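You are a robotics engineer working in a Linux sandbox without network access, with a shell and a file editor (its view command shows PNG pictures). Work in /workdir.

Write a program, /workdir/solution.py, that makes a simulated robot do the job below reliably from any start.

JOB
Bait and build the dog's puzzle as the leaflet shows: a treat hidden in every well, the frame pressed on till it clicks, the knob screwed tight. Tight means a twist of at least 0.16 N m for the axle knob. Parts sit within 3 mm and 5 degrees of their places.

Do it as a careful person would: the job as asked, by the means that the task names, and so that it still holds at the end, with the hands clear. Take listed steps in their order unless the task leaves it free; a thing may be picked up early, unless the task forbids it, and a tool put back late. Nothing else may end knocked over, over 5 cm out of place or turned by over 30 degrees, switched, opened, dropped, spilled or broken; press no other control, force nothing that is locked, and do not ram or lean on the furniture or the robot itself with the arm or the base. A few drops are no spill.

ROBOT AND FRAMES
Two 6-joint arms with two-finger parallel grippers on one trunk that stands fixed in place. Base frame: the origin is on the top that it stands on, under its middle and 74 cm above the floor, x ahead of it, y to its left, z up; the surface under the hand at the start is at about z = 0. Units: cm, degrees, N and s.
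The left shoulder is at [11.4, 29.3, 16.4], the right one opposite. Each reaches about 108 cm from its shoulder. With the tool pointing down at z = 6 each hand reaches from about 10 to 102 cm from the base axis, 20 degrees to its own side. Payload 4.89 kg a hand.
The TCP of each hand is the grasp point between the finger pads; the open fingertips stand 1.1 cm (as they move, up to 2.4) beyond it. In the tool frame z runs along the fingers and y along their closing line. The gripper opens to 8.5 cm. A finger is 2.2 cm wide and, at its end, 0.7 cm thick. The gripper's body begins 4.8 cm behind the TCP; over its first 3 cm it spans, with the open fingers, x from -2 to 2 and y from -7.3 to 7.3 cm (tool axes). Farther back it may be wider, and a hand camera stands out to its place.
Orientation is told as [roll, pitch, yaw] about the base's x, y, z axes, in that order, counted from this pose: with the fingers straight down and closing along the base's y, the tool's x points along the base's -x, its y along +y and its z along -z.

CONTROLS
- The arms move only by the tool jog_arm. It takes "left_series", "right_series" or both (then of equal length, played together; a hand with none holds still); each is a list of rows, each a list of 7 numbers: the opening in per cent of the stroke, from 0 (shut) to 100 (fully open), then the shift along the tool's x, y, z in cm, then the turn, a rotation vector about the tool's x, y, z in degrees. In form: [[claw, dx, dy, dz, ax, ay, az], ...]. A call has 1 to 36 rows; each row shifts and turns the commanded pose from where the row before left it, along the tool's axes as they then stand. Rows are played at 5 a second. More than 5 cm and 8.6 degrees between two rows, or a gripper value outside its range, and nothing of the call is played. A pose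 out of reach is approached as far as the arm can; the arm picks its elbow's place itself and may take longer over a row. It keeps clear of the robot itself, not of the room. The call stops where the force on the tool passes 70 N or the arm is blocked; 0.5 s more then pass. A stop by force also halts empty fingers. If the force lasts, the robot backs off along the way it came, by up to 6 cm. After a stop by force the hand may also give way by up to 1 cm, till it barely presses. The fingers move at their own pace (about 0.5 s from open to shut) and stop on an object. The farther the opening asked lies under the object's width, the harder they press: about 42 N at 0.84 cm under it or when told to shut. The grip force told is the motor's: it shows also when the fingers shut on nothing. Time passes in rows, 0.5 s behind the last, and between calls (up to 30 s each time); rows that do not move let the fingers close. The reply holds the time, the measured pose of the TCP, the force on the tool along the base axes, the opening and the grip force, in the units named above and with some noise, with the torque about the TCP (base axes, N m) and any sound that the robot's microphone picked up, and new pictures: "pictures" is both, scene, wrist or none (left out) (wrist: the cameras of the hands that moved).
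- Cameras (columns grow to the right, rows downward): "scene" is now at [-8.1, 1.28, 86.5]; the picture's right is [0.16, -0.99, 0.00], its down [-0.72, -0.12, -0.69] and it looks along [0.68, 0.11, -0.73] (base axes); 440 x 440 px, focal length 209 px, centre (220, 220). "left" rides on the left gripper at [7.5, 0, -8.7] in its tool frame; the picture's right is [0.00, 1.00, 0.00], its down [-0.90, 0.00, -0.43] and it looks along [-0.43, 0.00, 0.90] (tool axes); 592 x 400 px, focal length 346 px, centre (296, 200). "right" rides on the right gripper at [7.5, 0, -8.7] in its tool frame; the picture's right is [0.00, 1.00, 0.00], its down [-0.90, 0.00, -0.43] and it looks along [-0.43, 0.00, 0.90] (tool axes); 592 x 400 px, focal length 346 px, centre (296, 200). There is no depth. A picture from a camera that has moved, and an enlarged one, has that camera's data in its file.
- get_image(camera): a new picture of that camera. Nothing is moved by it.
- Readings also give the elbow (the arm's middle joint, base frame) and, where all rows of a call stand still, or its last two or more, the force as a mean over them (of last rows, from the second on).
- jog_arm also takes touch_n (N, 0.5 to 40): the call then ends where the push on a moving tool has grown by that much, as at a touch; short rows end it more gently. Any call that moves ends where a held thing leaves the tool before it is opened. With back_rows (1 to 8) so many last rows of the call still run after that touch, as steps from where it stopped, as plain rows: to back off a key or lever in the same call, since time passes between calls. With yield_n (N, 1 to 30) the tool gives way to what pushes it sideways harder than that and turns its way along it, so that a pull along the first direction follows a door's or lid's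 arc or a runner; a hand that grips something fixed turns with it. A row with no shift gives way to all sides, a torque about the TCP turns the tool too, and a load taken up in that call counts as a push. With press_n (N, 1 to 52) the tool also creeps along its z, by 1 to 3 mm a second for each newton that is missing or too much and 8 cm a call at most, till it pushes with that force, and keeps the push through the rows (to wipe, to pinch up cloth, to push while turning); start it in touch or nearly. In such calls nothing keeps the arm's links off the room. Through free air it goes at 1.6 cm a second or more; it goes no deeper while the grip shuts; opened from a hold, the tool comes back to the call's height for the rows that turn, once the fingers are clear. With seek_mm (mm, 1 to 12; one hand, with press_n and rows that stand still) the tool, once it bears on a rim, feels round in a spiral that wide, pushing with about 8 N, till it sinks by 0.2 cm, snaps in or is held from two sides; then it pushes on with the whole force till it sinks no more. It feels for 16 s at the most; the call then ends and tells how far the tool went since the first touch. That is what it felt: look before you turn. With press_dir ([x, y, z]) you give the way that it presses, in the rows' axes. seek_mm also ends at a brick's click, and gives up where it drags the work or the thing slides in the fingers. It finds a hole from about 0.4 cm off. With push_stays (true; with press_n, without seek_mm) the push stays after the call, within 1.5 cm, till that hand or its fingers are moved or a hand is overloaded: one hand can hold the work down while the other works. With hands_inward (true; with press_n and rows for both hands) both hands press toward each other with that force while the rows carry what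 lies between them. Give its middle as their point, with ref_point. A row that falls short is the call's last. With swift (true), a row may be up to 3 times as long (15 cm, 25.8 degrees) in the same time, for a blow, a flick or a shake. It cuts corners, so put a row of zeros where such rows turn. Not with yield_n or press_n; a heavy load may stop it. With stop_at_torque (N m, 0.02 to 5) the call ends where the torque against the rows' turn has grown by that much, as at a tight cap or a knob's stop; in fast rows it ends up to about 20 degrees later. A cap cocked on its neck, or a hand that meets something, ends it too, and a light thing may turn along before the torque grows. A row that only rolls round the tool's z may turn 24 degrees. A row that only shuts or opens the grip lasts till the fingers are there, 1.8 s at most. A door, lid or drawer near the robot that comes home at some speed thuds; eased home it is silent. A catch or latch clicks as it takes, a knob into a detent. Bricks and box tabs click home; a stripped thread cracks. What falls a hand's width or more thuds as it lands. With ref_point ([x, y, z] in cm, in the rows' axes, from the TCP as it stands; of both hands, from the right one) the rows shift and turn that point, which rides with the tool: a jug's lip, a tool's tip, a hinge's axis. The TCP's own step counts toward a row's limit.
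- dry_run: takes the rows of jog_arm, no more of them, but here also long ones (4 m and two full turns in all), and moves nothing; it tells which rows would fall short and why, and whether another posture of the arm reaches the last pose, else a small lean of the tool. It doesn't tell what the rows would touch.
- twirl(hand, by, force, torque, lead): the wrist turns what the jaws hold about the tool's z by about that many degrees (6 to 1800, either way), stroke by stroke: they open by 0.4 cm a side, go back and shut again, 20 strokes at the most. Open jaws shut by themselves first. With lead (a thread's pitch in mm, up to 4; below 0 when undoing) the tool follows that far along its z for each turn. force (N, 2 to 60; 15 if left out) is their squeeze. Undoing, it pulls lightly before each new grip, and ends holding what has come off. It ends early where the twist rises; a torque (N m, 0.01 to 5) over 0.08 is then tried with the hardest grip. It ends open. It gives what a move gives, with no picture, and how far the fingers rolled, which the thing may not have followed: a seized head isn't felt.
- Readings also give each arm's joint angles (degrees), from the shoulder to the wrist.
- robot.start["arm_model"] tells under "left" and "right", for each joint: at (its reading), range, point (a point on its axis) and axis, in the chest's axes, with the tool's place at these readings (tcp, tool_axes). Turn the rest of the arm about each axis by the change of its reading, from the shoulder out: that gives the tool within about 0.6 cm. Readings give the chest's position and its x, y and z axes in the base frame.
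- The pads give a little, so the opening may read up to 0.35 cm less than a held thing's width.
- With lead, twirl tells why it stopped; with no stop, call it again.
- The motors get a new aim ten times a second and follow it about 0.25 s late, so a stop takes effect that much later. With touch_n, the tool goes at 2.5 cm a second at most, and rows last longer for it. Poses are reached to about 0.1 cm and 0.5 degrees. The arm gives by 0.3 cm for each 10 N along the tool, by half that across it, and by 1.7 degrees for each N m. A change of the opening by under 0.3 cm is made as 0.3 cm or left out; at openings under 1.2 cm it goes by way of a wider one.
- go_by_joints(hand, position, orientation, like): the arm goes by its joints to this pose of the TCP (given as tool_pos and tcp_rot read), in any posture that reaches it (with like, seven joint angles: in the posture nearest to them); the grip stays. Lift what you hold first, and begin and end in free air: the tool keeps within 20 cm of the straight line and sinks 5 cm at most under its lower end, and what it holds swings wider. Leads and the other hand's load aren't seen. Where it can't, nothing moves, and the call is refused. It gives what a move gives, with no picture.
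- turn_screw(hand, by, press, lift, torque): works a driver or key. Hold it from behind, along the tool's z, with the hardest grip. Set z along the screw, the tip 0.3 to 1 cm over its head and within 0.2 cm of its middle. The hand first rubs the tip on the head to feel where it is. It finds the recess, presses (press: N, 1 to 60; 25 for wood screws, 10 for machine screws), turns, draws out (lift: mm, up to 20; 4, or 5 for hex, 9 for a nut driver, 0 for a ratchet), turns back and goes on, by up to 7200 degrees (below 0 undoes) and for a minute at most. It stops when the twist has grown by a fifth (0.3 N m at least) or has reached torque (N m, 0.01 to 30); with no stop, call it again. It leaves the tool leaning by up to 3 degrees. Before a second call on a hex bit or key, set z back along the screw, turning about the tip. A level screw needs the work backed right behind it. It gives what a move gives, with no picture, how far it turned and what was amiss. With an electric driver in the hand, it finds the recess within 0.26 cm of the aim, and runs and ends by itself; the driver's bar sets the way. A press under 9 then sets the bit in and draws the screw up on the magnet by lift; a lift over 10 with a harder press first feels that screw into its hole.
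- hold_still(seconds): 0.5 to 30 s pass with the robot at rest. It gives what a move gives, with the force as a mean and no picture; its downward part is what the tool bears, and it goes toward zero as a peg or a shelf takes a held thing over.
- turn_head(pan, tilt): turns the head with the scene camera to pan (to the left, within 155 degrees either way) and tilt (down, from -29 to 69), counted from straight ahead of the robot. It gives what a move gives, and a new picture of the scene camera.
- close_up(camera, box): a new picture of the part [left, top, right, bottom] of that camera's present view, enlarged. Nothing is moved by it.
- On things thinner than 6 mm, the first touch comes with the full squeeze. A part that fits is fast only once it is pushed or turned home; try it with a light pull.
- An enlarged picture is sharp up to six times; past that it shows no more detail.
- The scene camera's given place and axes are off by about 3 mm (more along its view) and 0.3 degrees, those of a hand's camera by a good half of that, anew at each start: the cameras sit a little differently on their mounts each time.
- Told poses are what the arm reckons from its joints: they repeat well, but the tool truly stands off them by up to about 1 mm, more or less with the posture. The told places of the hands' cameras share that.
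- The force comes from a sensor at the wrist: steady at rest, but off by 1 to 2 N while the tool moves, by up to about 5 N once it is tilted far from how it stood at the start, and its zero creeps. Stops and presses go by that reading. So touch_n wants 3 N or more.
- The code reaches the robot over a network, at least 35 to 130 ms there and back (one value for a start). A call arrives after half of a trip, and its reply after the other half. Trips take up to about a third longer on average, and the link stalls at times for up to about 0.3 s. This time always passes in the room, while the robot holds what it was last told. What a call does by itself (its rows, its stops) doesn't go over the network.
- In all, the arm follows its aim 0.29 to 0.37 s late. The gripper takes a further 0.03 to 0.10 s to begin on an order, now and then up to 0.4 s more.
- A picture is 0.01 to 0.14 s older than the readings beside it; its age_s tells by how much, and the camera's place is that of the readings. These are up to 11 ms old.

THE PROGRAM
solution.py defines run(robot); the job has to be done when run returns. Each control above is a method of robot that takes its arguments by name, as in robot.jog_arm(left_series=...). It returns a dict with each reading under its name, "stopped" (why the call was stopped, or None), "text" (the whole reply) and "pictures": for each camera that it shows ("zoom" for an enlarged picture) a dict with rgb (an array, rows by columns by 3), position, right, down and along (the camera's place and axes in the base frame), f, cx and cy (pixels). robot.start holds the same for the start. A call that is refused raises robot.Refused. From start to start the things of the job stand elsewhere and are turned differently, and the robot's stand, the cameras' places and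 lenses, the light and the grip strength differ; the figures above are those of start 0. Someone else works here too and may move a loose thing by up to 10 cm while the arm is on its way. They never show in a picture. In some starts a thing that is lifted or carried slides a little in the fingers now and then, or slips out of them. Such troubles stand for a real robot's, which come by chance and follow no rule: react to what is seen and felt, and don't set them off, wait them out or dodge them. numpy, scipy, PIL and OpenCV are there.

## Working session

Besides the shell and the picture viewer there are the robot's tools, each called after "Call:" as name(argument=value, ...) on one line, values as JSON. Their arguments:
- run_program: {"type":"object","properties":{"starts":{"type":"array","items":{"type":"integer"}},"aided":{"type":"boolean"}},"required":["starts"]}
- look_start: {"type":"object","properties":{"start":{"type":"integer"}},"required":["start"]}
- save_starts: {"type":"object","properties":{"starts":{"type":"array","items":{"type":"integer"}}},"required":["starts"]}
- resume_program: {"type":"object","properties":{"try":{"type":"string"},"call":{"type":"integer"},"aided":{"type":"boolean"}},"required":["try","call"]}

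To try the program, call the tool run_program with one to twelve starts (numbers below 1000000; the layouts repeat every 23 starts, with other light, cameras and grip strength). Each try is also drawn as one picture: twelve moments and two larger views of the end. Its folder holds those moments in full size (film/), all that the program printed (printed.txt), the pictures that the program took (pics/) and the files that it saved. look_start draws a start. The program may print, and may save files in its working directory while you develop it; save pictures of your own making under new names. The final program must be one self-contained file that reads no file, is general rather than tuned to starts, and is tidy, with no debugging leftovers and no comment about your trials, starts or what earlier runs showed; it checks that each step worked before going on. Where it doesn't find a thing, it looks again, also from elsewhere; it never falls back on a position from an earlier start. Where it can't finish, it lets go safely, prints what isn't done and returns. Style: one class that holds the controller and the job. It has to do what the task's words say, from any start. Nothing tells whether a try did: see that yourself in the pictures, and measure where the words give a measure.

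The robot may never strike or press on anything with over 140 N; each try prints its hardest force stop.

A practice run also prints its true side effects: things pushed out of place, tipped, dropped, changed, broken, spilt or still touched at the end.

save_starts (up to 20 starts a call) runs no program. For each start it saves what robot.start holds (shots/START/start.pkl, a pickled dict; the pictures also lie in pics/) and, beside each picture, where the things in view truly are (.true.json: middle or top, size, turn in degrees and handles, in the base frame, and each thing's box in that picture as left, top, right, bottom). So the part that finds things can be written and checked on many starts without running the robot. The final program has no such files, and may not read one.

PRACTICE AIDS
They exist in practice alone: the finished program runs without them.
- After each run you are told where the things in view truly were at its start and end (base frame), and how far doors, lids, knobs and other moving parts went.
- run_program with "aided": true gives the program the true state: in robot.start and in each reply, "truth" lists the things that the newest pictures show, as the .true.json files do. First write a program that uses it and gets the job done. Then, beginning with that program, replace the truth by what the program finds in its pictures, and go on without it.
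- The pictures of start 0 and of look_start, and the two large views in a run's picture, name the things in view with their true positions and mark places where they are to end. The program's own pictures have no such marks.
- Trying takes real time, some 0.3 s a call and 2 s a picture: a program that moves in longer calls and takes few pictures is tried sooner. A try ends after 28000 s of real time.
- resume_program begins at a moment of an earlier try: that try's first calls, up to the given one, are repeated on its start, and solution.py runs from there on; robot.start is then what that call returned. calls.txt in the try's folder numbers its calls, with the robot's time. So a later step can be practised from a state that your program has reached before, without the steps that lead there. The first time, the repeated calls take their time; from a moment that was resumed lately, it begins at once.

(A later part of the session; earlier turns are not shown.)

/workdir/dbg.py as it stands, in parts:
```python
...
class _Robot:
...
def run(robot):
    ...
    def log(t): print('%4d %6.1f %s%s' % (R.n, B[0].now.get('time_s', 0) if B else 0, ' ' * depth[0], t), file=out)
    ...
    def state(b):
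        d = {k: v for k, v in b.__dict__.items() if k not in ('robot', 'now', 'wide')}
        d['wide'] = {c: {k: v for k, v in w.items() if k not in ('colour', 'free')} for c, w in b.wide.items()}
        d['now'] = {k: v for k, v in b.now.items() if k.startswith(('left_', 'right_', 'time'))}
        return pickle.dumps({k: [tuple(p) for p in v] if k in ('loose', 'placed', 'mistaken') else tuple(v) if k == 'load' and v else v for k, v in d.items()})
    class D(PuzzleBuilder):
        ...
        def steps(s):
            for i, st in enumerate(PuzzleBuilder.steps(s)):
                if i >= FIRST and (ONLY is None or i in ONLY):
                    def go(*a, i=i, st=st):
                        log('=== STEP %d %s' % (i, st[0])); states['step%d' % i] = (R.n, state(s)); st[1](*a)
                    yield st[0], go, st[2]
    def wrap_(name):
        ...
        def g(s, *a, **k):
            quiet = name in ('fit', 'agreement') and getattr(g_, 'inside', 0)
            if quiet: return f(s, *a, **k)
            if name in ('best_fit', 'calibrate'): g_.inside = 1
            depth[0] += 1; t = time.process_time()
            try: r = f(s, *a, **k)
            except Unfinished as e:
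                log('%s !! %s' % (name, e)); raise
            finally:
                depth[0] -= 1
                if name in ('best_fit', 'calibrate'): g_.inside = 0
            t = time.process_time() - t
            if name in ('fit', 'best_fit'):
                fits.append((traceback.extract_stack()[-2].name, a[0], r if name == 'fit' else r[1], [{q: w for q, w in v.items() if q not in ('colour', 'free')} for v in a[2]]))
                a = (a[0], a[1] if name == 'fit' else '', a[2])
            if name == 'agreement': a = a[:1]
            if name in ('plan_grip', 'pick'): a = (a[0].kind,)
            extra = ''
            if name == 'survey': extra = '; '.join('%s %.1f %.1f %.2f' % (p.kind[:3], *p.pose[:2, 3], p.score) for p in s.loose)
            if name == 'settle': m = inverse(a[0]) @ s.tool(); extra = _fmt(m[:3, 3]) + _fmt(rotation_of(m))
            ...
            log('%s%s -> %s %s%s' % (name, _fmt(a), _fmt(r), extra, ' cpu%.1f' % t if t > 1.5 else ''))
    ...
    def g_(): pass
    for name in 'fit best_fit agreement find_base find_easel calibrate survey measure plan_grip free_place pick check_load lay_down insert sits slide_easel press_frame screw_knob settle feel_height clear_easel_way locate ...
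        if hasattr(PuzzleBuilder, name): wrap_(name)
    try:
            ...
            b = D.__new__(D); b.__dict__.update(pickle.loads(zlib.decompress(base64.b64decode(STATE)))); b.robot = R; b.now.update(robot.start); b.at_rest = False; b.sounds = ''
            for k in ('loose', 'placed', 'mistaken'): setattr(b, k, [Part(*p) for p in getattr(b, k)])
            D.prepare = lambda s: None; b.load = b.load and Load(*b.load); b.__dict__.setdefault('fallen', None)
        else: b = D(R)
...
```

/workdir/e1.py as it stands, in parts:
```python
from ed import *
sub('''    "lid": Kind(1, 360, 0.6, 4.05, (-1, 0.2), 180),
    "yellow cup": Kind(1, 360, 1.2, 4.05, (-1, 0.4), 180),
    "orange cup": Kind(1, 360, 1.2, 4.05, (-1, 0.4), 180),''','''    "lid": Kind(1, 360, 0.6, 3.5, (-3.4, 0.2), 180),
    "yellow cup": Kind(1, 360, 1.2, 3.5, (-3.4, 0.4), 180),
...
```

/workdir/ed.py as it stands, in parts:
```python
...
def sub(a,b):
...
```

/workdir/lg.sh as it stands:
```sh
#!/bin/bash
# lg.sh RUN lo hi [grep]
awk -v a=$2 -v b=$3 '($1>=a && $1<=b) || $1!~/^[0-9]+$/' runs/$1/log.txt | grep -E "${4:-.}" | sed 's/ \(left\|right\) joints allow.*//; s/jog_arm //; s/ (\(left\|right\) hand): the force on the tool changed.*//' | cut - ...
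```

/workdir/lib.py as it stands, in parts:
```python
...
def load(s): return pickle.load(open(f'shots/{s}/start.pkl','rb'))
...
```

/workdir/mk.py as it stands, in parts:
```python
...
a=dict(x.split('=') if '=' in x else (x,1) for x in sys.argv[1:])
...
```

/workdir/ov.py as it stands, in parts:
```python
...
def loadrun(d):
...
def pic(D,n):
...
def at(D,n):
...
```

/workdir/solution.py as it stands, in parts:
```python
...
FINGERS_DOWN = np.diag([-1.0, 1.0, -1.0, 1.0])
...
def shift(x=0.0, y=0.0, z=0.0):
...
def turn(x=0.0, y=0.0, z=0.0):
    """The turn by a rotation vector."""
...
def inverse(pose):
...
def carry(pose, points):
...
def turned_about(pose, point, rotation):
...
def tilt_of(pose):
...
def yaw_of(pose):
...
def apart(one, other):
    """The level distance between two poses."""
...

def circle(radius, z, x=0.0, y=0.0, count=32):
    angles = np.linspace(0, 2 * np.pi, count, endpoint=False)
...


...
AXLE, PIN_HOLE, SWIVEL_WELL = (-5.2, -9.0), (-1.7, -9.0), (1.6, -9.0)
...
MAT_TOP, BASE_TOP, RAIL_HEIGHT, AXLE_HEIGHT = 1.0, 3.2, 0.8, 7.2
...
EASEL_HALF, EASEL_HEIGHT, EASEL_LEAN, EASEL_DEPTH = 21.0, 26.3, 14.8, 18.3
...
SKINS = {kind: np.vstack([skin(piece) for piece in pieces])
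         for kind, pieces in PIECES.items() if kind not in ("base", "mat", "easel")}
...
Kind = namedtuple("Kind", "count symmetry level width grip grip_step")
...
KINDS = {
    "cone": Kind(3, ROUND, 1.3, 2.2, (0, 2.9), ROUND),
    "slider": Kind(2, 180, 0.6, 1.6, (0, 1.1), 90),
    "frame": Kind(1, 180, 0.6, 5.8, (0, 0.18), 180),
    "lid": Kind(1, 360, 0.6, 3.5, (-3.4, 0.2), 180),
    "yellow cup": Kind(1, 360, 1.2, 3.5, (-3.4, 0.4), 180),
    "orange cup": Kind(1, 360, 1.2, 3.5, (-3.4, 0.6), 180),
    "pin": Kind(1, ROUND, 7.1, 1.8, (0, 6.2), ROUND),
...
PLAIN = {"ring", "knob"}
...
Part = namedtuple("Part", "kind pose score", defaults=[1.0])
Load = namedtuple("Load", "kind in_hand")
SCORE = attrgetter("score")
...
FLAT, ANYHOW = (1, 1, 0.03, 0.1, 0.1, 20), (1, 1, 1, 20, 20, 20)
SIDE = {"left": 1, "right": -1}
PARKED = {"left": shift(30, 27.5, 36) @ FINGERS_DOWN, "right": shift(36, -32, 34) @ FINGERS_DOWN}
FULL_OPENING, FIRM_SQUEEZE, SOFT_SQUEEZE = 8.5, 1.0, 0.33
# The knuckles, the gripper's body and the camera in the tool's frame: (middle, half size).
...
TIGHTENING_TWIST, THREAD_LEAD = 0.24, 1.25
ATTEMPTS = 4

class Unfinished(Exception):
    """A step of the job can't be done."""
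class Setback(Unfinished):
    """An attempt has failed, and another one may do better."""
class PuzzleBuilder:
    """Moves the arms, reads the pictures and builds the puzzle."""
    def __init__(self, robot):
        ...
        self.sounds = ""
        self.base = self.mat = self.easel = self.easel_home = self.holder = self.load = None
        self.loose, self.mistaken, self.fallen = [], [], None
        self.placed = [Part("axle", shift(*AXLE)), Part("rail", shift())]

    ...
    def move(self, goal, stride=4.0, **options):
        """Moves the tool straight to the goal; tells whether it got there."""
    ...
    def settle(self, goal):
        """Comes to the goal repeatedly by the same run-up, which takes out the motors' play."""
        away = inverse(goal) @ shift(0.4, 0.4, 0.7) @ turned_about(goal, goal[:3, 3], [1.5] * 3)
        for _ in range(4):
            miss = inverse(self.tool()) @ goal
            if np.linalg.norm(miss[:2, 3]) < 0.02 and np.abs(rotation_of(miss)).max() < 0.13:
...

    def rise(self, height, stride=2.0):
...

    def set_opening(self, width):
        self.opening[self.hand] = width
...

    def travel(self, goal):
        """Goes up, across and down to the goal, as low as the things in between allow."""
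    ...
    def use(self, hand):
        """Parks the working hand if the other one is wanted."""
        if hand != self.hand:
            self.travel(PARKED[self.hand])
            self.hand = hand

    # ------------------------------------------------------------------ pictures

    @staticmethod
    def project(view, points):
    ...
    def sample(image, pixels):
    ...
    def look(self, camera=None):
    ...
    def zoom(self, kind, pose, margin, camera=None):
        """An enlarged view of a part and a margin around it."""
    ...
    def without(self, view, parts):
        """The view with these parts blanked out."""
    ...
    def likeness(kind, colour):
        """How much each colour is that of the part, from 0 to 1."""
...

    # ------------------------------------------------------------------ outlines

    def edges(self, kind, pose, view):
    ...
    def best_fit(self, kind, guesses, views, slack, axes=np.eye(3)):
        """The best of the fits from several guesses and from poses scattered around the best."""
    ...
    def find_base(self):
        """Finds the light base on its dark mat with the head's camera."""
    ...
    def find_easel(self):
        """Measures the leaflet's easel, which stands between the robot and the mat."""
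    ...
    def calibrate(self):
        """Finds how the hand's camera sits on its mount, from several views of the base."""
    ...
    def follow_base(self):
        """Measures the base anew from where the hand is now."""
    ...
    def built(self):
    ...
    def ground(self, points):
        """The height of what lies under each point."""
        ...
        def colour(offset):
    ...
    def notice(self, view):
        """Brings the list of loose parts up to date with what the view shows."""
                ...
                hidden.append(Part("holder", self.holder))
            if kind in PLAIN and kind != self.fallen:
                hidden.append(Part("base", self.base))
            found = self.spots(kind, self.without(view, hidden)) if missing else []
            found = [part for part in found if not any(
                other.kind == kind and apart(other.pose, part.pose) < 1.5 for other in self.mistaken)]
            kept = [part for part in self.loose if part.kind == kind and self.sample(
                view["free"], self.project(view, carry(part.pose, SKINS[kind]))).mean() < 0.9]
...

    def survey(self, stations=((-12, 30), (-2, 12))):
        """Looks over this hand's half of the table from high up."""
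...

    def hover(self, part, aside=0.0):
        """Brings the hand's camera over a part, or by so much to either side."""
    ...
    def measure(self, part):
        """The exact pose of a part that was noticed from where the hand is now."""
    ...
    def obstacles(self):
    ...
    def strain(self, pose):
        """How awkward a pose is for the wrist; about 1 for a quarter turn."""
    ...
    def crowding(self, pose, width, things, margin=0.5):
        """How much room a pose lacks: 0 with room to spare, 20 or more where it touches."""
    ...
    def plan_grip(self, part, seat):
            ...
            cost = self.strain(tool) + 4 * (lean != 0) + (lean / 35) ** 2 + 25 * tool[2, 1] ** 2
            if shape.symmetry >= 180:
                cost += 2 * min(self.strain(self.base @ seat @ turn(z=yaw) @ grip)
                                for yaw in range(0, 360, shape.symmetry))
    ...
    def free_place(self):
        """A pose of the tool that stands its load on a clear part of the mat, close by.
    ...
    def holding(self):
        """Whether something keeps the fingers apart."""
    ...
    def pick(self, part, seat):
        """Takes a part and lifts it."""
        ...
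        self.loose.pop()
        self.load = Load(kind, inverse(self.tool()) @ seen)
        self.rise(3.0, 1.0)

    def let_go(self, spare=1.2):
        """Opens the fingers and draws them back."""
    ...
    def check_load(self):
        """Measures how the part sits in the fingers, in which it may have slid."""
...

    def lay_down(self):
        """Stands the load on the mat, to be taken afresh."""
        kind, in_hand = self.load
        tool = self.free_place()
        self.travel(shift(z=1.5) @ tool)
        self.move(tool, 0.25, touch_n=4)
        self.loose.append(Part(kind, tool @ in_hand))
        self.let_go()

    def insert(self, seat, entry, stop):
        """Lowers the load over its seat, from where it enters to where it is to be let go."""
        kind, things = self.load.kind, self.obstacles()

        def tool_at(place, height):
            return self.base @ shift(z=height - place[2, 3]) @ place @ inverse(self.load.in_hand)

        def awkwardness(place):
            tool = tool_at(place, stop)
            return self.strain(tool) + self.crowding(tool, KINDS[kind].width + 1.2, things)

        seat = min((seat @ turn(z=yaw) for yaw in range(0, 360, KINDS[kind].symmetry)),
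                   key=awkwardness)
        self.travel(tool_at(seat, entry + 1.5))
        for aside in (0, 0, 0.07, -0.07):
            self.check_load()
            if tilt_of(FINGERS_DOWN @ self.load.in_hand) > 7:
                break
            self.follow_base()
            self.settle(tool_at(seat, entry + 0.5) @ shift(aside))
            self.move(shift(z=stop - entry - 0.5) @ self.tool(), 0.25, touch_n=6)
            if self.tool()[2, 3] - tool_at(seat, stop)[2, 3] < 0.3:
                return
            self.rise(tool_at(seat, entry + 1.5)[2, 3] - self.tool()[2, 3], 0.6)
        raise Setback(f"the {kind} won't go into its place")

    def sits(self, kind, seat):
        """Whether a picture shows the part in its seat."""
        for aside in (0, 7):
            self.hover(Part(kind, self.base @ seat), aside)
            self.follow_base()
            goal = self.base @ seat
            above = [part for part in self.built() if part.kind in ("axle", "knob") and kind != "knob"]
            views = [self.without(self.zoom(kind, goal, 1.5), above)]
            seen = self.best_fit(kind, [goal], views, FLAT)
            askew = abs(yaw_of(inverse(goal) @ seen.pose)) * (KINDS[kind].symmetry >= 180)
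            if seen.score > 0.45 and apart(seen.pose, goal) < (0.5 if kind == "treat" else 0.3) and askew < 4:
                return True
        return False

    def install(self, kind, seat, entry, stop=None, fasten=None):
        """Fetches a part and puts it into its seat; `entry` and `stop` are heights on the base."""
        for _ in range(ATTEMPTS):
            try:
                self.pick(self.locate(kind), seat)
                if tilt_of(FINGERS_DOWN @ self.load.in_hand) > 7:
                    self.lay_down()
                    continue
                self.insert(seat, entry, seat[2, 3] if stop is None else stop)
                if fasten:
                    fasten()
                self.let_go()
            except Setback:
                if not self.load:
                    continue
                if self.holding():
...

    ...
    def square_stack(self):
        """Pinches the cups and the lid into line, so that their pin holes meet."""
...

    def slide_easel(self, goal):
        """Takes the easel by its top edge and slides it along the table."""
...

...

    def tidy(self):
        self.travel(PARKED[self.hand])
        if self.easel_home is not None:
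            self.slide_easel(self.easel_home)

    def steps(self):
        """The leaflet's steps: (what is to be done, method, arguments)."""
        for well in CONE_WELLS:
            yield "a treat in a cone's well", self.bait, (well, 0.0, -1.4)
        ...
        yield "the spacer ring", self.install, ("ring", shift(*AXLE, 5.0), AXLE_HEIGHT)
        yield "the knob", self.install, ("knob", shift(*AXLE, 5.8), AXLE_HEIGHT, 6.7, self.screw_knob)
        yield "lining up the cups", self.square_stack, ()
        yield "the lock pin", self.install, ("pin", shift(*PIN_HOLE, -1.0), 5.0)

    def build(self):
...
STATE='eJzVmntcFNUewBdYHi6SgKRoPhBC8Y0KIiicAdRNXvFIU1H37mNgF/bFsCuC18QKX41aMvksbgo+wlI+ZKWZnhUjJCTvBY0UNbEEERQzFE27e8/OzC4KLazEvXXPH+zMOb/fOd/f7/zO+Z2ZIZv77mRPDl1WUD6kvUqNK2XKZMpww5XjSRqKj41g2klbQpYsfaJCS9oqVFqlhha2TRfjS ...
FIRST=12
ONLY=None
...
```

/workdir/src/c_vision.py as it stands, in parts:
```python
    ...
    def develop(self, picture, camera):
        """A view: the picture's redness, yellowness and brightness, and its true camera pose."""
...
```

Call:
resume_program(try="014_start4", call=582)

```text
start 4: the program ran to its end; ended at 793 s after 89 calls; force stops 0; side effects: sniff cup is still touched; picture: runs/016_start4/film.png
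truly, at the start (base frame, cm): swivel cup middle [46.8, -28.7, 2.0], turned -89.0 degrees; swivel cup middle [38.8, -17.5, 2.0], turned 90.0 degrees; swivel lid middle [38.8, -9.5, 1.5], turned 90.0 degrees; spacer ring middle [34.3, -23.8, 1.4], turned 47.0 degrees; lock pin middle [50.5, -10.5, 5.1], turned 90.0 degrees; puzzle slider middle [28.8, 44.2, 2.0], turned -132.0 degrees; puzzle slider middle [44.5, 46.5, 2.4], turned 90.0 degrees; hiding cone middle [36.0, 34.0, 3.3], turned 90.0 degrees; hiding cone middle [41.7, 40.4, 3.3], turned -178.0 degrees; hiding cone middle [29.7, 52.6, 3.0], turned -151.0 degrees; round dog treat middle [48.0, 33.6, 1.6], turned -167.0 degrees; round dog treat middle [52.5, 39.0, 1.6], turned 90.0 degrees; round dog treat middle [43.5, 52.8, 1.6], turned -132.0 degrees; round dog treat middle [52.8, 51.0, 1.6], turned 90.0 degrees; round dog treat middle [58.1, 12.5, 1.6], turned -6.0 degrees; round dog treat middle [58.8, 39.3, 1.6], turned 90.0 degrees
truly, at the end (base frame, cm): swivel cup middle [43.7, 3.9, 12.6], turned 90.0 degrees; swivel cup middle [38.8, -17.5, 2.0], turned 90.0 degrees; swivel lid middle [38.8, -9.5, 1.5], turned 90.0 degrees; spacer ring middle [34.3, -23.8, 1.4], turned 47.0 degrees; lock pin middle [50.5, -10.5, 5.1], turned 90.0 degrees; puzzle slider middle [50.0, 13.0, 4.6], turned 90.0 degrees; puzzle slider middle [40.1, 13.0, 4.6], turned 90.0 degrees; hiding cone middle [50.8, 21.2, 4.8], turned 61.0 degrees; hiding cone middle [45.0, 23.8, 4.8], turned 168.0 degrees; hiding cone middle [39.2, 21.2, 4.8], turned -122.0 degrees; round dog treat middle [44.9, 23.7, 2.4], turned -168.0 degrees; round dog treat middle [40.1, 13.0, 2.4], turned 18.0 degrees; round dog treat middle [43.5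, 52.8, 1.6], turned -132.0 degrees; round dog treat middle [46.6, 4.0, 2.4], turned 50.0 degrees; round dog treat middle [50.0, 13.0, 2.4], turned 3.0 degrees; round dog treat middle [63.8, 53.0, 1.6], turned -18.0 degrees
EXC ine 1286, in f
    r = getattr(s._r, name)(**k)
           ~~~~~~~~~~~~^^
Refused: row 1 steps farther than a row can; nothing moved
```

```bash
cd /workdir; W=170 ./lg.sh 016_start4 0 170 "===|touch|check_load|pick|plan_grip" | sed 's/-> None //'; tail -22 runs/016_start4/log.txt | head -12
```

```text
   9  655.4  plan_grip(orange cup) -> (<47.11 -28.72 1.04 y-179.0 t0.0> <-3.40 0.00 2.85 y180.0 t0.0> 5.00) 
  15  661.4  * {'touch_n': 5} pos[50.5, -28.62, 3.86] rot[0.1, 0.3, 1.1] F[-0.4, -0.2, 0.3] T[0.02, -0.07, 0.04] w5.04 g0.0 
  17  666.6 pick(orange cup) in hand <-3.39 -0.02 -2.87 y179.9 t0.1> w3.48 g31.8
  21  674.2 check_load() in hand <-3.37 0.01 -3.00 y179.7 t0.1> w3.48 g31.9
  22  674.2 === plain (0, 0)
  27  681.6 * {'touch_n': 6} pos[40.03, 3.95, 6.44] rot[0.0, -0.2, -179.3] F[-1.8, 4.2, 0.9] T[-0.05, -0.02, 0.02] w3.48 g31.9 
  31  695.4 check_load() in hand <-3.34 0.00 -3.03 y179.8 t0.1> w3.48 g32.3
  32  695.4 === plain (0.12, 0)
  37  703.1 * {'touch_n': 6} pos[40.03, 3.97, 10.17] rot[0.1, -0.4, -179.7] F[-3.0, 3.4, -1.5] T[-0.05, -0.06, 0.03] w3.48 g31.4 stopped in row 17
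  38  707.1 * {'touch_n': 6} pos[40.02, 3.97, 9.88] rot[-0.1, -0.1, -179.7] F[-3.7, 3.0, -1.9] T[-0.03, -0.06, 0.03] w3.48 g31.9 stopped in row 4
  39  708.3 * {'touch_n': 6} pos[40.02, 3.98, 9.83] rot[0.0, 0.0, -179.7] F[-4.1, -0.1, 0.0] T[-0.04, 0.05, 0.03] w3.48 g32.3 stopped in row 3
  43  714.8 check_load() in hand <-3.33 -0.03 -3.11 y179.9 t2.3> w3.48 g31.6
  44  714.8 === plain (-0.12, 0)
  49  722.3 * {'touch_n': 6} pos[39.94, 3.96, 6.41] rot[0.2, 2.3, -179.6] F[-0.2, 0.9, 0.2] T[-0.04, -0.08, 0.03] w3.48 g31.7 
  53  736.2 check_load() in hand <-3.36 -0.02 -3.14 y179.8 t2.5> w3.48 g31.6
  54  736.2 === plain (0, 0.12)
  59  743.6 * {'touch_n': 6} pos[39.98, 3.98, 6.41] rot[0.2, 2.3, -179.4] F[-0.4, 0.5, -0.4] T[-0.07, -0.03, 0.01] w3.48 g31.7 
  63  757.5 check_load() in hand <-3.33 -0.00 -3.14 y179.8 t2.8> w3.48 g31.6
  64  757.5 === plain (0, -0.12)
  69  764.9 * {'touch_n': 6} pos[40.0, 3.77, 11.88] rot[0.4, 2.9, -179.3] F[-0.2, 0.3, 0.2] T[-0.04, -0.02, 0.01] w3.48 g31.5 stopped in row 10
  70  767.6 * {'touch_n': 6} pos[40.01, 3.77, 11.83] rot[0.4, 2.9, -179.3] F[-0.5, 0.5, -0.7] T[-0.07, -0.05, 0.02] w3.48 g31.6 stopped in row 3
  71  768.8 * {'touch_n': 6} pos[39.96, 3.8, 11.78] rot[0.3, 2.9, -179.3] F[0.5, 1.4, 0.5] T[-0.05, -0.08, 0.01] w3.48 g31.3 stopped in row 3
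  75  774.4 check_load() in hand <-3.20 -0.00 -3.38 y179.9 t8.3> w3.48 g31.8
  76  774.4 === plain (0.19, 0)
  81  781.9 * {'touch_n': 6} pos[39.95, 3.84, 11.69] rot[0.5, 8.3, -179.3] F[-1.0, 0.3, -1.0] T[-0.06, -0.05, -0.03] w3.48 g31.8 stopped in row 11
  82  784.7 * {'touch_n': 6} pos[39.89, 3.92, 11.41] rot[0.3, 8.3, -179.3] F[-1.4, 2.9, -1.3] T[0.04, -0.09, 0.0] w3.48 g31.3 stopped in row 4
  83  786.1 * {'touch_n': 6} pos[39.81, 3.96, 10.96] rot[0.1, 8.2, -179.3] F[-3.6, 2.0, -1.2] T[0.03, -0.06, 0.03] w3.48 g31.6 stopped in row 5
  87  792.3 check_load() in hand <-3.02 -0.03 -3.73 y179.8 t18.2> w3.48 g31.3
  88  792.3 === plain (-0.19, 0)
  File "solution.py", line 1373, in _exp
    self.settle(shift(*off) @ tool_at(7.7))
    ~~~~~~~~~~~^^^^^^^^^^^^^^^^^^^^^^^^^^^^
  File "solution.py", line 1325, in g
    try: r = f(s, *a, **k)
             ~^^^^^^^^^^^^
  File "solution.py", line 316, in settle
    self.jog([miss @ away, np.eye(4), np.eye(4), inverse(away), np.eye(4)])
    ~~~~~~~~^^^^^^^^^^^^^^^^^^^^^^^^^^^^^^^^^^^^^^^^^^^^^^^^^^^^^^^^^^^^^^^
  File "solution.py", line 284, in jog
    reply = self.call("jog_arm", **self.series(steps), **options)
  File "solution.py", line 240, in call
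```

```bash
cd /workdir && f() { sed 's/ \(left\|right\) joints allow.*//; s/jog_arm //; s/ (\(left\|right\) hand): the force on the tool changed.*//; s/-> None //; s/ T\[[^]]*\]//; s/fit(base <[^>]*>[^>]*>/base/' | cut -c1-140; }; for r in 014_start4 014_start12; do echo "--- $r"; grep -E "STEP 1[2-9]|fit\(base|settle|'touch_n': 6|calibrate" runs/$r/log.txt | sed -n '/calibrate/p;/STEP 12/,/STEP 13/p;/STEP 14/,/STEP 15/p;/STEP 16/,/STEP 19/p' | f; done; grep -E "fit\(base|settle" runs/016_start4/log.txt | f
```

```text
--- 014_start4
  26   31.9 calibrate() (0.04 0.05 -0.31)(0.21 0.14 -0.19)<45.06 12.94 3.20 y0.1 t0.0>
  56   72.5 calibrate() (-0.01 -0.15 -0.02)(0.07 0.09 -0.34)<44.97 13.03 3.20 y0.2 t0.0>
 582  648.0 === STEP 12 the orange cup
 604  674.1  base <45.16 12.93 3.20 y0.2 t0.0> 
 608  681.6  settle(<42.55 3.93 13.67 y-179.7 t0.1>) (-0.05 -0.04 -0.02)(0.09 0.16 -0.10)
 609  681.6  * {'touch_n': 6} pos[42.46, 4.03, 9.53] rot[-0.2, 0.2, -179.6] F[-1.3, 0.3, -0.7] w4.08 g35.0 stopped in row 19
 613  689.5  base <45.14 12.95 3.20 y0.2 t0.0> 
 617  697.0  settle(<42.51 3.91 13.68 y-179.7 t0.6>) (0.02 -0.05 -0.02)(0.05 -0.06 -0.06)
 618  697.0  * {'touch_n': 6} pos[42.46, 4.0, 10.09] rot[-0.2, 0.5, -179.6] F[-1.3, 0.5, -0.9] w4.08 g35.1 stopped in row 17
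 622  704.3  base <45.13 12.95 3.20 y0.3 t0.0> 
 623  706.6  settle(<42.59 3.91 13.69 y-179.7 t1.0>) (-0.00 -0.00 0.01)(0.03 -0.08 -0.00)
 624  706.6  * {'touch_n': 6} pos[42.61, 3.9, 11.47] rot[-0.2, 0.9, -179.7] F[-1.6, 0.5, -0.5] w4.08 g35.9 stopped in row 12
 653  748.3  base <45.02 12.91 3.20 y0.2 t0.0> 
 657  755.8  settle(<42.35 3.96 13.72 y-0.0 t0.5>) (-0.08 0.00 0.04)(0.07 -0.12 0.29)
 658  755.8  * {'touch_n': 6} pos[42.37, 4.0, 5.95] rot[0.1, 0.2, -0.3] F[-0.2, 0.5, 0.6] w4.08 g34.3 
 665  769.6  base <45.03 12.90 3.24 y0.2 t0.0> 
 666  769.6 === STEP 13 a treat in the orange cup
 702  812.3 === STEP 14 the yellow cup
 724  836.3  base <45.02 12.92 3.22 y0.2 t0.0> 
 728  843.7  settle(<42.35 3.96 13.67 y0.4 t0.5>) (0.01 -0.08 -0.04)(-0.34 0.24 0.05)
 729  843.7  * {'touch_n': 6} pos[42.32, 3.98, 8.03] rot[0.3, 0.5, 0.3] F[3.0, 1.5, 1.0] w4.04 g35.3 
 736  855.8  base <45.00 12.87 3.26 y0.2 t0.0> 
 737  855.8 === STEP 15 a treat in the yellow cup
 772  898.2 === STEP 16 the lid
 794  922.5  base <45.00 12.92 3.24 y0.3 t0.0> 
 798  930.0  settle(<42.37 3.99 13.39 y0.1 t0.3>) (0.05 0.06 -0.03)(0.32 -0.23 -0.08)
 799  930.0  * {'touch_n': 6} pos[42.37, 4.03, 9.66] rot[0.0, -0.2, 0.2] F[-0.1, 0.5, -0.3] w4.08 g35.1 
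 806  940.4  base <45.01 12.88 3.28 y0.2 t0.0> 
 807  940.4 === STEP 17 the spacer ring
 827  961.5  base <45.04 12.90 3.25 y0.2 t0.0> 
 831  968.8  settle(<39.90 4.04 13.47 y44.8 t0.3>) (0.00 -0.02 0.02)(0.01 0.01 0.05)
 832  968.8  * {'touch_n': 6} pos[39.87, 4.03, 10.76] rot[-0.2, 0.0, 44.7] F[-0.8, 0.2, 2.9] w2.72 g31.6 
 839  978.5  base <45.04 12.87 3.28 y0.2 t0.0> 
 840  978.5 === STEP 18 the knob
 865 1006.1  base <45.06 12.88 3.25 y0.2 t0.0> 
 869 1013.4  settle(<39.81 3.91 13.67 y44.6 t0.3>) (0.02 -0.06 -0.03)(-0.27 0.11 0.15)
 870 1013.4  * {'touch_n': 6} pos[39.85, 3.91, 12.74] rot[0.5, 0.2, 44.4] F[-0.4, 1.3, 1.8] w3.12 g32.1 
 893 1237.3  base <44.92 12.75 3.27 y0.2 t0.0> 
 894 1237.3 === STEP 19 lining up the cups
--- 014_start12
  26   34.0 calibrate() (0.12 0.25 -0.12)(0.28 0.06 0.04)<50.02 7.95 3.20 y0.1 t0.0>
  66   96.6 calibrate() (-0.07 0.14 -0.09)(0.41 0.03 0.18)<50.02 7.96 3.20 y0.1 t0.0>
 526  619.0 === STEP 12 the orange cup
 555  658.2  base <50.01 7.93 3.21 y0.2 t0.1> 
 558  664.0  settle(<47.20 -1.08 13.50 y0.6 t0.8>) (-0.01 -0.00 -0.01)(0.07 -0.07 0.08)
 559  664.0  * {'touch_n': 6} pos[47.2, -1.02, 5.85] rot[0.2, 0.3, 0.4] F[2.3, 0.0, 3.0] w4.04 g43.4 
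 566  678.2  base <49.97 7.94 3.20 y0.1 t0.1> 
 567  678.2 === STEP 13 a treat in the orange cup
 603  723.5 === STEP 14 the yellow cup
 625  749.4  base <49.99 7.96 3.23 y0.2 t0.1> 
 629  757.2  settle(<47.29 -1.07 13.63 y0.5 t0.5>) (0.07 -0.02 -0.04)(0.33 0.03 0.03)
 630  757.2  * {'touch_n': 6} pos[47.26, -1.03, 7.92] rot[0.0, 0.3, 0.4] F[3.0, 0.9, 1.5] w4.08 g44.5 
 637  769.6  base <49.95 7.92 3.22 y0.1 t0.1> 
 638  769.6 === STEP 15 a treat in the yellow cup
 673  814.3 === STEP 16 the lid
 695  843.5  base <50.06 7.97 3.25 y0.1 t0.1> 
 699  851.3  settle(<47.39 -1.06 13.56 y-179.9 t0.3>) (-0.01 0.03 -0.06)(-0.04 0.31 -0.11)
 700  851.3  * {'touch_n': 6} pos[47.26, -1.01, 10.47] rot[0.0, -0.3, -179.8] F[-0.9, 0.0, 0.5] w4.04 g43.1 stopped in row 15
 704  858.1  base <50.07 7.97 3.25 y0.1 t0.1> 
 708  865.8  settle(<47.16 -1.06 13.45 y-179.8 t6.7>) (0.01 0.00 0.03)(-0.15 -0.12 0.17)
 709  865.8  * {'touch_n': 6} pos[47.09, -1.03, 10.6] rot[0.1, 6.6, 180.0] F[-1.1, 0.1, 1.2] w4.04 g42.5 stopped in row 14
 738  913.0  base <49.98 7.96 3.25 y0.2 t0.1> 
 742  920.8  settle(<47.27 -1.03 13.46 y-0.4 t0.6>) (-0.03 0.01 0.11)(0.14 -0.11 -0.17)
 743  920.8  * {'touch_n': 6} pos[47.28, -1.0, 9.68] rot[-0.3, 0.3, -0.2] F[-0.3, -0.5, 1.4] w4.08 g40.0 stopped in row 15
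 750  932.0  base <49.98 7.91 3.25 y0.1 t0.1> 
 751  932.0 === STEP 17 the spacer ring
 776  958.4  base <49.98 7.97 3.21 y0.1 t0.0> 
 780  966.0  settle(<44.77 -1.07 13.41 y29.8 t0.6>) (-0.00 -0.01 -0.01)(0.08 0.10 -0.27)
 781  966.0  * {'touch_n': 6} pos[44.77, -1.07, 10.76] rot[0.2, 0.4, 30.1] F[-1.2, -0.3, 3.5] w2.72 g48.2 
 788  976.3  base <49.97 7.91 3.21 y0.1 t0.0> 
 789  976.3 === STEP 18 the knob
 814 1005.0  base <49.98 7.96 3.20 y0.1 t0.0> 
 818 1012.7  settle(<44.83 -1.04 13.70 y44.9 t0.4>) (0.03 0.04 0.06)(0.16 -0.02 0.12)
 819 1012.7  * {'touch_n': 6} pos[44.81, -1.0, 12.7] rot[-0.1, -0.4, 44.8] F[-0.1, 0.3, 0.5] w3.12 g40.3 
 840 1226.2  base <49.86 7.79 3.21 y-0.1 t0.0> 
 841 1226.2 === STEP 19 lining up the cups
  22  674.2 base <45.09 12.93 3.20 y0.2 t0.0> 
  26  681.6 settle(<40.05 3.90 13.90 y-179.5 t0.1>) (0.06 -0.03 -0.02)(-0.00 -0.16 -0.19)
  32  695.4 base <45.10 12.92 3.20 y0.2 t0.0> 
  36  703.1 settle(<40.21 3.90 13.93 y-179.6 t0.1>) (-0.05 -0.02 0.02)(-0.20 -0.05 0.20)
  44  714.8 base <45.10 12.94 3.20 y0.3 t0.0> 
  48  722.3 settle(<39.87 3.88 13.88 y-179.6 t2.3>) (0.02 -0.07 0.01)(-0.09 0.04 0.00)
  54  736.2 base <45.15 12.92 3.20 y0.2 t0.0> 
  58  743.6 settle(<39.99 4.00 13.89 y-179.6 t2.5>) (0.05 -0.03 -0.03)(-0.06 -0.18 -0.22)
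  64  757.5 base <45.14 12.90 3.20 y0.2 t0.0> 
  68  764.9 settle(<39.99 3.75 13.87 y-179.5 t2.8>) (-0.06 0.02 0.01)(-0.25 0.07 -0.13)
  76  774.4 base <45.12 12.90 3.20 y0.3 t0.0> 
  80  781.9 settle(<40.00 3.88 13.78 y-179.6 t8.3>) (-0.01 -0.00 -0.05)(-0.21 -0.00 -0.31)
  88  792.3 base <45.13 12.92 3.20 y0.3 t0.0> 
    self.settle(shift(*off) @ tool_at(7.7))
  File "solution.py", line 316, in settle
```

```bash
cd /workdir
cat > e2.py <<'E'
from ed import *
sub('''    "lid": Kind(1, 360, 0.6, 3.5, (-3.4, 0.2), 180),
    "yellow cup": Kind(1, 360, 1.2, 3.5, (-3.4, 0.4), 180),
    "orange cup": Kind(1, 360, 1.2, 3.5, (-3.4, 0.6), 180),''','''    "lid": Kind(1, 360, 0.6, 4.05, (-1, 0.2), 180),
    "yellow cup": Kind(1, 360, 1.2, 4.05, (-1, 0.4), 180),
    "orange cup": Kind(1, 360, 1.2, 4.05, (-1, 0.4), 180),''')
sub("ATTEMPTS = 4","ATTEMPTS = 8")
sub('''        self.base = self.mat = self.easel = self.easel_home = self.holder = self.load = None
        self.loose, self.mistaken, self.fallen = [], [], None
''','''        self.base = self.mat = self.easel = self.easel_home = self.holder = None
        self.load = None        # the part in the fingers
        self.stray = None       # where a part was lost, or was left badly seated
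        self.fallen = set()     # the kinds of which a part has gone astray
        self.loose = []         # the parts that lie about
        self.mistaken = []      # spots that turned out to be no part
        self.tried = []         # the parts that the hand has reached for
''')
sub('''        away = inverse(goal) @ shift(0.4, 0.4, 0.7) @ turned_about(goal, goal[:3, 3], [1.5] * 3)
''','''        away = inverse(goal) @ shift(0.4, 0.4, 0.7) @ turned_about(goal, goal[:3, 3], [1.5] * 3)
        self.move(goal)
''')
sub("if kind in PLAIN and kind != self.fallen:","if kind in PLAIN and kind not in self.fallen:")
sub('''    # ------------------------------------------------------------------ outlines
''','''    def colour_share(self, part, view):
        """How much of what the view shows in the part's place has the part's colour."""
        pixels = self.project(view, carry(part.pose, SKINS[part.kind]))
        seen = self.sample(view["free"], pixels)
        like = self.likeness(part.kind, self.sample(view["colour"], pixels))
        return (like * seen).sum() / max(seen.sum(), 1)

    # ------------------------------------------------------------------ outlines
''')
method('locate','''
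    def trace(self, stray):
        """Searches for a part under the place where it was lost, whatever it may rest on."""
        kind, last, _ = stray
        drop = max(last[2, 3] - self.ground(last[:3, 3]), 0)
        halfway = Part(kind, shift(z=-drop / 2) @ last)
        views = []
        for aside in (0, 9):
            self.hover(halfway, aside)
            views.append(self.zoom(kind, halfway.pose, 3.5 + drop / 2))
        guesses = [shift(x, y, -z) @ last for x, y in product((-2, 0, 2), repeat=2)
                   for z in np.linspace(0, drop, int(drop) + 2)]
        part = self.best_fit(kind, guesses, views, ANYHOW)
        built_in = any(np.linalg.norm((other.pose - part.pose)[:3, 3]) < 0.8
                       for other in self.built() if other.kind == kind)
        if built_in or part.score < 0.45 or self.colour_share(part, views[0]) < 0.3:
            return None
        self.loose = [other for other in self.loose if not same_part(other, part)]
        return part

    def locate(self, kind, around=None):
        """Finds a loose part of this kind, and leaves the nearer hand over it."""
        def promise(part):
            return (min(part.score, 0.45)
                    - 0.1 * min(sum(same_part(part, other) for other in self.tried), 1)
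                    - apart(part.pose, self.base if around is None else around) / 1000)

        if self.stray and self.stray.kind == kind:
            self.stray = self.trace(self.stray)
            if self.stray:
                return self.stray
        searches = [(hand, stations) for stations in (SURVEY, SECOND_SURVEY)
                    for hand in sorted(SIDE, key=lambda hand: hand != self.hand)]
        for _ in range(24):
            known = [part for part in self.loose if part.kind == kind]
            if not known:
                if not searches:
                    break
                hand, stations = searches.pop(0)
                self.use(hand)
                self.mistaken = [] if len(searches) == 1 else self.mistaken
                self.survey(stations)
                continue
            expected = max(known, key=promise)
            self.use("left" if (inverse(self.base) @ expected.pose)[1, 3]
                     > (-15 if self.hand == "left" else 15) else "right")
            self.hover(expected)
            self.notice(self.look())
            near = [part for part in self.loose if same_part(part, expected, 3)]
            if near:
                seen = max(near, key=SCORE)
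                part = self.measure(seen)
                self.loose = [other for other in self.loose if other is not seen]
                if part.score > 0.5:
                    return part
                self.mistaken.append(seen)
        raise Unfinished(f"no loose {kind} is in sight")
''')
sub("def survey(self, stations=((-12, 30), (-2, 12))):","def survey(self, stations=SURVEY):")
sub('''FULL_OPENING, FIRM''','''# Places over the mat, for the left hand, from which the table is looked over.
SURVEY, SECOND_SURVEY = ((-12, 30), (-2, 12)), ((6, 34), (-16, 20))
FULL_OPENING, FIRM''')
sub('''def circle(radius''','''def same_part(one, other, within=1.5):
    return one.kind == other.kind and apart(one.pose, other.pose) < within


def circle(radius''')
sub('''            found = [part for part in found if not any(
                other.kind == kind and apart(other.pose, part.pose) < 1.5 for other in self.mistaken)]
''','''            found = [part for part in found
                     if not any(same_part(part, other) for other in self.mistaken)]
''')
sub("            if shape.symmetry >= 180:\n","            if shape.symmetry >= 180 or part.kind == \"pin\":\n")
sub('''        finally:
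            self.loose.append(part)
''','''        finally:
            self.loose.append(part)
            self.tried.append(part)
''')
sub('''        self.load = Load(kind, inverse(self.tool()) @ seen)
        self.rise(3.0, 1.0)''','''        self.load, self.stray = Load(kind, inverse(self.tool()) @ seen), None
        if kind == "pin" and tilt_of(seen) < 10:
            self.holder = seen
        self.rise(3.0, 1.0)''')
method('lay_down','''
    def lay_down(self):
        """Stands the load on the mat, or the pin in its holder, to be taken afresh."""
        kind, in_hand = self.load
        tool = self.holder @ inverse(in_hand) if kind == "pin" else self.free_place()
        self.travel(shift(z=3) @ tool)
        self.move(tool, 0.25, touch_n=4)
        self.loose.append(Part(kind, tool @ in_hand))
        self.let_go()

    def empty_hand(self):
        """Puts down what is held, or notes where it has slipped out."""
        if self.load and self.holding():
            self.lay_down()
        elif self.load:
            self.stray = Part(self.load.kind, self.tool() @ self.load.in_hand)
            self.fallen.add(self.load.kind)
            self.let_go()

    def check_upright(self):
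        """Only the pin has room to be set in with a leaning hand."""
        kind, in_hand = self.load
        if kind != "pin" and tilt_of(FINGERS_DOWN @ in_hand) > 7:
            raise Setback(f"the {kind} is askew in the fingers")
''')
method('insert','''
    def insert(self, seat, entry, stop):
        """Lowers the load over its seat, from where it enters to where it is to be let go."""
        kind, things = self.load.kind, self.obstacles()

        def tool_at(place, height):
            return self.base @ shift(z=height - place[2, 3]) @ place @ inverse(self.load.in_hand)

        def awkwardness(place):
            tool = tool_at(place, stop)
            return self.strain(tool) + self.crowding(tool, KINDS[kind].width + 1.2, things)

        self.check_upright()
        seat = min((seat @ turn(z=yaw) for yaw in range(0, 360, KINDS[kind].symmetry)),
                   key=awkwardness)
        self.travel(tool_at(seat, entry + 1.5))
        for aside in ((0, 0), (0, 0.1), (-0.1, 0), (0, -0.1), (0.1, 0)):
            self.check_load()
            self.check_upright()
            self.follow_base()
            self.settle(shift(*aside) @ tool_at(seat, entry + 0.5))
            if self.sink_to(tool_at(seat, stop)[2, 3]):
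                return
            self.rise(tool_at(seat, entry + 1.5)[2, 3] - self.tool()[2, 3], 0.6)
        raise Setback(f"the {kind} won't go into its place")
''')
sub('''    def set_opening(self, width):''','''    def sink_to(self, height):
        """Feels its way down, giving way to the sides; tells whether it got to the height."""
        before = np.inf
        while self.tool()[2, 3] < before - 0.15:
            before = self.tool()[2, 3]
            self.move(shift(z=height - before) @ self.tool(), 0.2, touch_n=6, yield_n=2)
            if self.tool()[2, 3] < height + 0.3:
                return True
        return False

    def set_opening(self, width):''')
method('sits','''
    def sits(self, kind, seat):
        """Whether a picture shows the part in its seat; if so, it counts as built in."""
        self.placed.append(Part(kind, seat))
        found = False
        try:
            found = any(self.shows(kind, seat, aside) for aside in (0, 7))
        finally:
            if not found:
                self.placed.pop()
        return found

    def shows(self, kind, seat, aside):
        self.hover(Part(kind, self.base @ seat), aside)
        self.follow_base()
        goal = self.base @ seat
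        above = [part for part in self.built() if part.kind in ("axle", "knob") and kind != "knob"]
        view = self.without(self.zoom(kind, goal, 1.5), above)
        seen = self.best_fit(kind, [goal], [view], FLAT)
        askew = abs(yaw_of(inverse(goal) @ seen.pose)) * (KINDS[kind].symmetry >= 180)
        return (seen.score > 0.45 and self.colour_share(seen, view) > 0.2 and askew < 4
                and apart(seen.pose, goal) < (0.5 if kind == "treat" else 0.3))
''')
method('install','''
    def install(self, kind, seat, entry, stop=None, fasten=None):
        """Fetches a part and puts it into its seat; `entry` and `stop` are heights on the base."""
        if fasten or kind not in self.fallen or not self.sits(kind, seat):
            self.pick(self.locate(kind), seat)
            self.insert(seat, entry, seat[2, 3] if stop is None else stop)
            self.stray = Part(kind, self.tool() @ self.load.in_hand)
            if fasten:
                fasten()
            self.let_go()
            if not self.sits(kind, seat):
                self.fallen.add(kind)
                raise Setback(f"the {kind} doesn't sit in its place")
        self.stray = None
''')
sub('''    def slide_easel(self, goal):''','''    def lock(self):
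        self.square_stack()
        self.install("pin", shift(*PIN_HOLE, -1.0), 5.0)

    def slide_easel(self, goal):''')
sub('''        self.travel(PARKED[self.hand])
        self.find_easel()
''','''        self.travel(PARKED[self.hand])
        self.find_easel()
        if apart(self.easel, goal) > 2.5:
            raise Setback("the easel doesn't follow the hand")
''')
method('clear_easel_way','''
    def make_room(self):
        """Slides the easel to the middle if it stands in the sweep of the left arm."""
        goal = shift(y=-self.easel[1, 3]) @ self.easel

        def in_way(part):
            points = np.vstack([carry(inverse(easel) @ part.pose, SKINS[part.kind])
                                for easel in np.linspace(self.easel, goal, 9)[1:]])
            return (np.abs(points[:, :2] + [EASEL_DEPTH / 2, 0])
                    < [EASEL_DEPTH / 2 + 0.8, EASEL_HALF + 2]).all(1).any()

        if self.easel[1, 3] > 2.5:
            for part in list(filter(in_way, self.loose)):
                self.pick(self.locate(part.kind, part.pose), shift())
                self.lay_down()
            self.slide_easel(goal)
''')
method('prepare','''
    def find_work_place(self):
        self.find_base()
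        for hand in ("left", "right"):
            self.hand = hand
            self.move(PARKED[hand])
        self.find_easel()
        self.easel_home = self.easel

    def explore(self, hand):
        self.use(hand)
        self.calibrate()
        self.survey()
''')
method('tidy','''
    def tidy(self):
        """Takes the hands clear and puts the easel back."""
        if self.easel_home is not None:
            self.travel(PARKED[self.hand])
            if apart(self.easel, self.easel_home) > 1:
                self.slide_easel(self.easel_home)
''')
sub('''        """The leaflet's steps: (what is to be done, method, arguments)."""
''','''        """The whole job: (what is to be done, method, arguments)."""
        yield "finding the work place", self.find_work_place, ()
        yield "finding the parts on the right", self.explore, ("right",)
        yield "making room for the left arm", self.make_room, ()
        yield "finding the parts on the left", self.explore, ("left",)
''')
sub('''        yield "the knob", self.install, ("knob", shift(*AXLE, 5.8), AXLE_HEIGHT, 6.7, self.screw_knob)
        yield "lining up the cups", self.square_stack, ()
        yield "the lock pin", self.install, ("pin", shift(*PIN_HOLE, -1.0), 5.0)
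''','''        yield ("the knob", self.install,
               ("knob", shift(*AXLE, 5.8), AXLE_HEIGHT, 6.7, self.screw_knob))
        yield "the lock pin", self.lock, ()
''')
method('build','''
    def persist(self, method, arguments):
        """Repeats a step, with an empty hand each time, till it gets through."""
        for attempt in range(1, ATTEMPTS + 1):
            try:
                self.empty_hand()
                return method(*arguments)
            except (Setback, self.robot.Refused):
                if attempt == ATTEMPTS:
                    raise

    def work_through(self, steps):
        for done, (_, method, arguments) in enumerate(steps):
            try:
                self.persist(method, arguments)
            except (Unfinished, self.robot.Refused) as reason:
                print(f"Stopped: {reason}. Not done: {'; '.join(step[0] for step in steps[done:])}.")
                return

    def build(self):
        self.work_through(list(self.steps()))
        self.work_through([("tidying up", self.tidy, ())])
''')
E
python3 e2.py && python3 - <<'E'
s=open('/workdir/dbg.py').read()
s=s.replace("""            for i, st in enumerate(PuzzleBuilder.steps(s)):
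                if i >= FIRST and (ONLY is None or i in ONLY):""","""            for i, st in enumerate(PuzzleBuilder.steps(s), -4):
                if (i < 0 and not STATE) or (i >= int(FIRST) and (ONLY is None or i in ONLY)):""")
s=s.replace("states['step%d' % i] = (R.n, state(s)); st[1](*a)","""states.setdefault('step%d' % i, (R.n, state(s)))
                        try: st[1](*a)
                        except Exception as e: log('STEP !! %r' % e); raise""")
s=s.replace("if k in ('loose', 'placed', 'mistaken') else tuple(v) if k == 'load' and v else v","if k in ('loose', 'placed', 'mistaken', 'tried') else tuple(v) if k in ('load', 'stray') and v else v")
s=s.replace("for k in ('loose', 'placed', 'mistaken'): setattr(b, k, [Part(*p) for p in getattr(b, k)])","for k in ('loose', 'placed', 'mistaken', 'tried'): setattr(b, k, [Part(*p) for p in getattr(b, k, [])])")
s=s.replace("D.prepare = lambda s: None; b.load = b.load and Load(*b.load); b.__dict__.setdefault('fallen', None)","b.load = b.load and Load(*b.load); b.fallen = getattr(b, 'fallen', None) or set(); b.stray = getattr(b, 'stray', None) and Part(*b.stray); b.easel_home = b.easel if b.easel_home is None else b.easel_home")
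s=s.replace("clear_easel_way locate","locate trace colour_share")
s=s.replace("if name == 'agreement': a = a[:1]","if name == 'agreement': a = a[:1]\n            if name == 'colour_share': a = ()")
open('/workdir/dbg.py','w').write(s)
E
python3 mk.py clean && cat ov.py && python3 -m pyflakes solution.py; awk 'length>100' solution.py
```

```text
"""ov.py RUN [from to] [callers]: overlay of fits"""
from t1 import *
def loadrun(d):
    D=pickle.load(open(f'runs/{d}/dbg.pkl','rb')); D['d']=d; return D
def pic(D,n):
    fs=sorted(glob.glob(f"runs/{D['d']}/pics/*.png"),key=lambda g:int(g.split('/')[-1].split('_')[0]))
    ns=[k for k,r in D['replies'].items() if r[0] in('get_image','close_up','turn_head')]
    return loadpic(fs[len(fs)-len(ns)+ns.index(n)])
def at(D,n):
    b=PuzzleBuilder.__new__(PuzzleBuilder); b.__dict__.update(pickle.loads(D['states'][n]))
    for k in('loose','placed','mistaken'): setattr(b,k,[Part(*p) for p in getattr(b,k)])
    if b.load: b.load=Load(*b.load)
    return b
def viewat(D,n,cam=None):
    b=at(D,n); return b.develop(pic(D,n),cam or b.hand)
def montage(ims,cols=5,name='pics/z1.png'):
    ims=ims+[ims[0]*0]*(-len(ims)%cols); save(name,np.vstack([np.hstack(ims[i:i+cols]) for i in range(0,len(ims),cols)]))
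def tile(D,n,cam,kind,pose,label,W=370):
    b=at(D,n); p=pic(D,n); view=b.develop(p,cam); k=min(W/p['rgb'].shape[1],W/1.48/p['rgb'].shape[0])
    im=p['rgb'].copy(); e=cv2.morphologyEx(view['free'],cv2.MORPH_GRADIENT,np.ones((2,2)))>0; im[e]=(0,160,255)
    im=cv2.resize(im,None,fx=k,fy=k,interpolation=cv2.INTER_AREA)
    for u in b.project(view,b.edges(kind,pose,view)[0]): cv2.circle(im,tuple(int((a*k-.5)*16) for a in u),10,(255,0,255) if kind in('treat','orange cup','yellow cup','lid','base','ring') else (0,255,0),-1,cv2.LINE_AA,4)
    c=np.zeros((int(W/1.48)+1,W,3),np.uint8); c[:im.shape[0],:im.shape[1]]=im; cv2.putText(c,f'{n} {label}',(3,13),0,.45,(0,255,255)); return c
if __name__=='__main__':
    import os; os.system('rm -f pics/z1.png'); ims=[]; lo,hi=map(int,sys.argv[2:4]); sel=sys.argv[4:]
    for d in sys.argv[1].split(','):
        D=loadrun(d)
        for who,kind,pose,views in D['fits']:
            if sel and not any(all(w in (who,kind) for w in q.split('+')) for q in sel): continue
            ims+=[(D,v['n'],v['cam'],kind,pose,d[-7:]+' '+who) for v in views if lo<=v['n']<=hi]
    ims=ims[:30]; W,cols=(592,min(3,len(ims))) if len(ims)<=9 else (370,5)
    montage([tile(*i,W=W) for i in ims],cols)
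    + [(-EASEL_DEPTH + 3.3 * up, y, 25 * up) for up in np.linspace(0, 1, 21) for y in (-12.6, 12.6)])
        while best.max() > (0.35 if kind == "treat" else 0.2) and len(found) < KINDS[kind].count + 3:
                    pose = shift(*sight / sight[2] * (self.ground(points) - points[:, 2]).max()) @ pose
                print(f"Stopped: {reason}. Not done: {'; '.join(step[0] for step in steps[done:])}.")
python3.13: No module named pyflakes
```

```bash
cd /workdir && head -12 t1.py; cat > t13.py <<'E'
from ov import *
import collections
for d in ('012_start2','012_start4','012_start8','014_start4','014_start12','014_start14'):
    D=loadrun(d); out=collections.defaultdict(list)
    for who,kind,pose,views in D['fits']:
        if who=='sits':
            n=views[0]['n']; b=at(D,n); v=b.develop(pic(D,n),views[0]['cam'])
            v=b.without(v,[p for p in b.built() if p.kind in('axle','knob') and kind!='knob'])
            out[kind].append('%.2f'%b.colour_share(Part(kind,pose),v))
    print(d,'; '.join(k+' '+' '.join(v) for k,v in out.items()))
E
python3 t13.py
```

```text
from lib import *
import time,glob
exec(''.join(open(f).read() for f in sorted(glob.glob('src/*.py'))))
np.set_printoptions(suppress=True,precision=2,linewidth=170)
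class R_:
    def __init__(s,n): s.start=load(n)
def V(n=0): return PuzzleBuilder(R_(n))
def draw(v,im,kind,pose,view,k=1,col=(255,0,0)):
    for u in v.project(view,v.edges(kind,pose,view)[0]): cv2.circle(im,tuple(int(a*k) for a in u),0 if k<=1 else 1,col,-1)
    return im
012_start2 treat 0.83 0.75; slider 0.88 0.87; frame 0.96; cone 0.86; orange cup 0.99; yellow cup 0.90; lid 0.93; ring 0.74; knob 0.36; pin 0.47
012_start4 treat 0.74; slider 0.89
012_start8 treat 0.86 0.60; slider 0.84 0.85; frame 0.96; cone 0.89; orange cup 0.98; yellow cup 0.92; lid 0.94; ring 0.72; knob 0.31; pin 0.42
014_start4 treat 0.90 0.91 0.90 0.88 0.83 0.86 0.61 0.91; slider 0.87 0.88; frame 0.81; cone 0.84 0.84 0.84; orange cup 0.97; yellow cup 0.89; lid 0.91; ring 0.82; knob 0.30; pin 0.41
014_start12 treat 0.92 0.91 0.92 0.85 0.88 0.89 0.63 0.93; slider 0.87 0.87; frame 0.84; cone 0.84 0.85 0.83; orange cup 0.93; yellow cup 0.90; lid 0.90; ring 0.83; knob 0.48; pin 0.40
014_start14 treat 0.93 0.91 0.93 0.90
```

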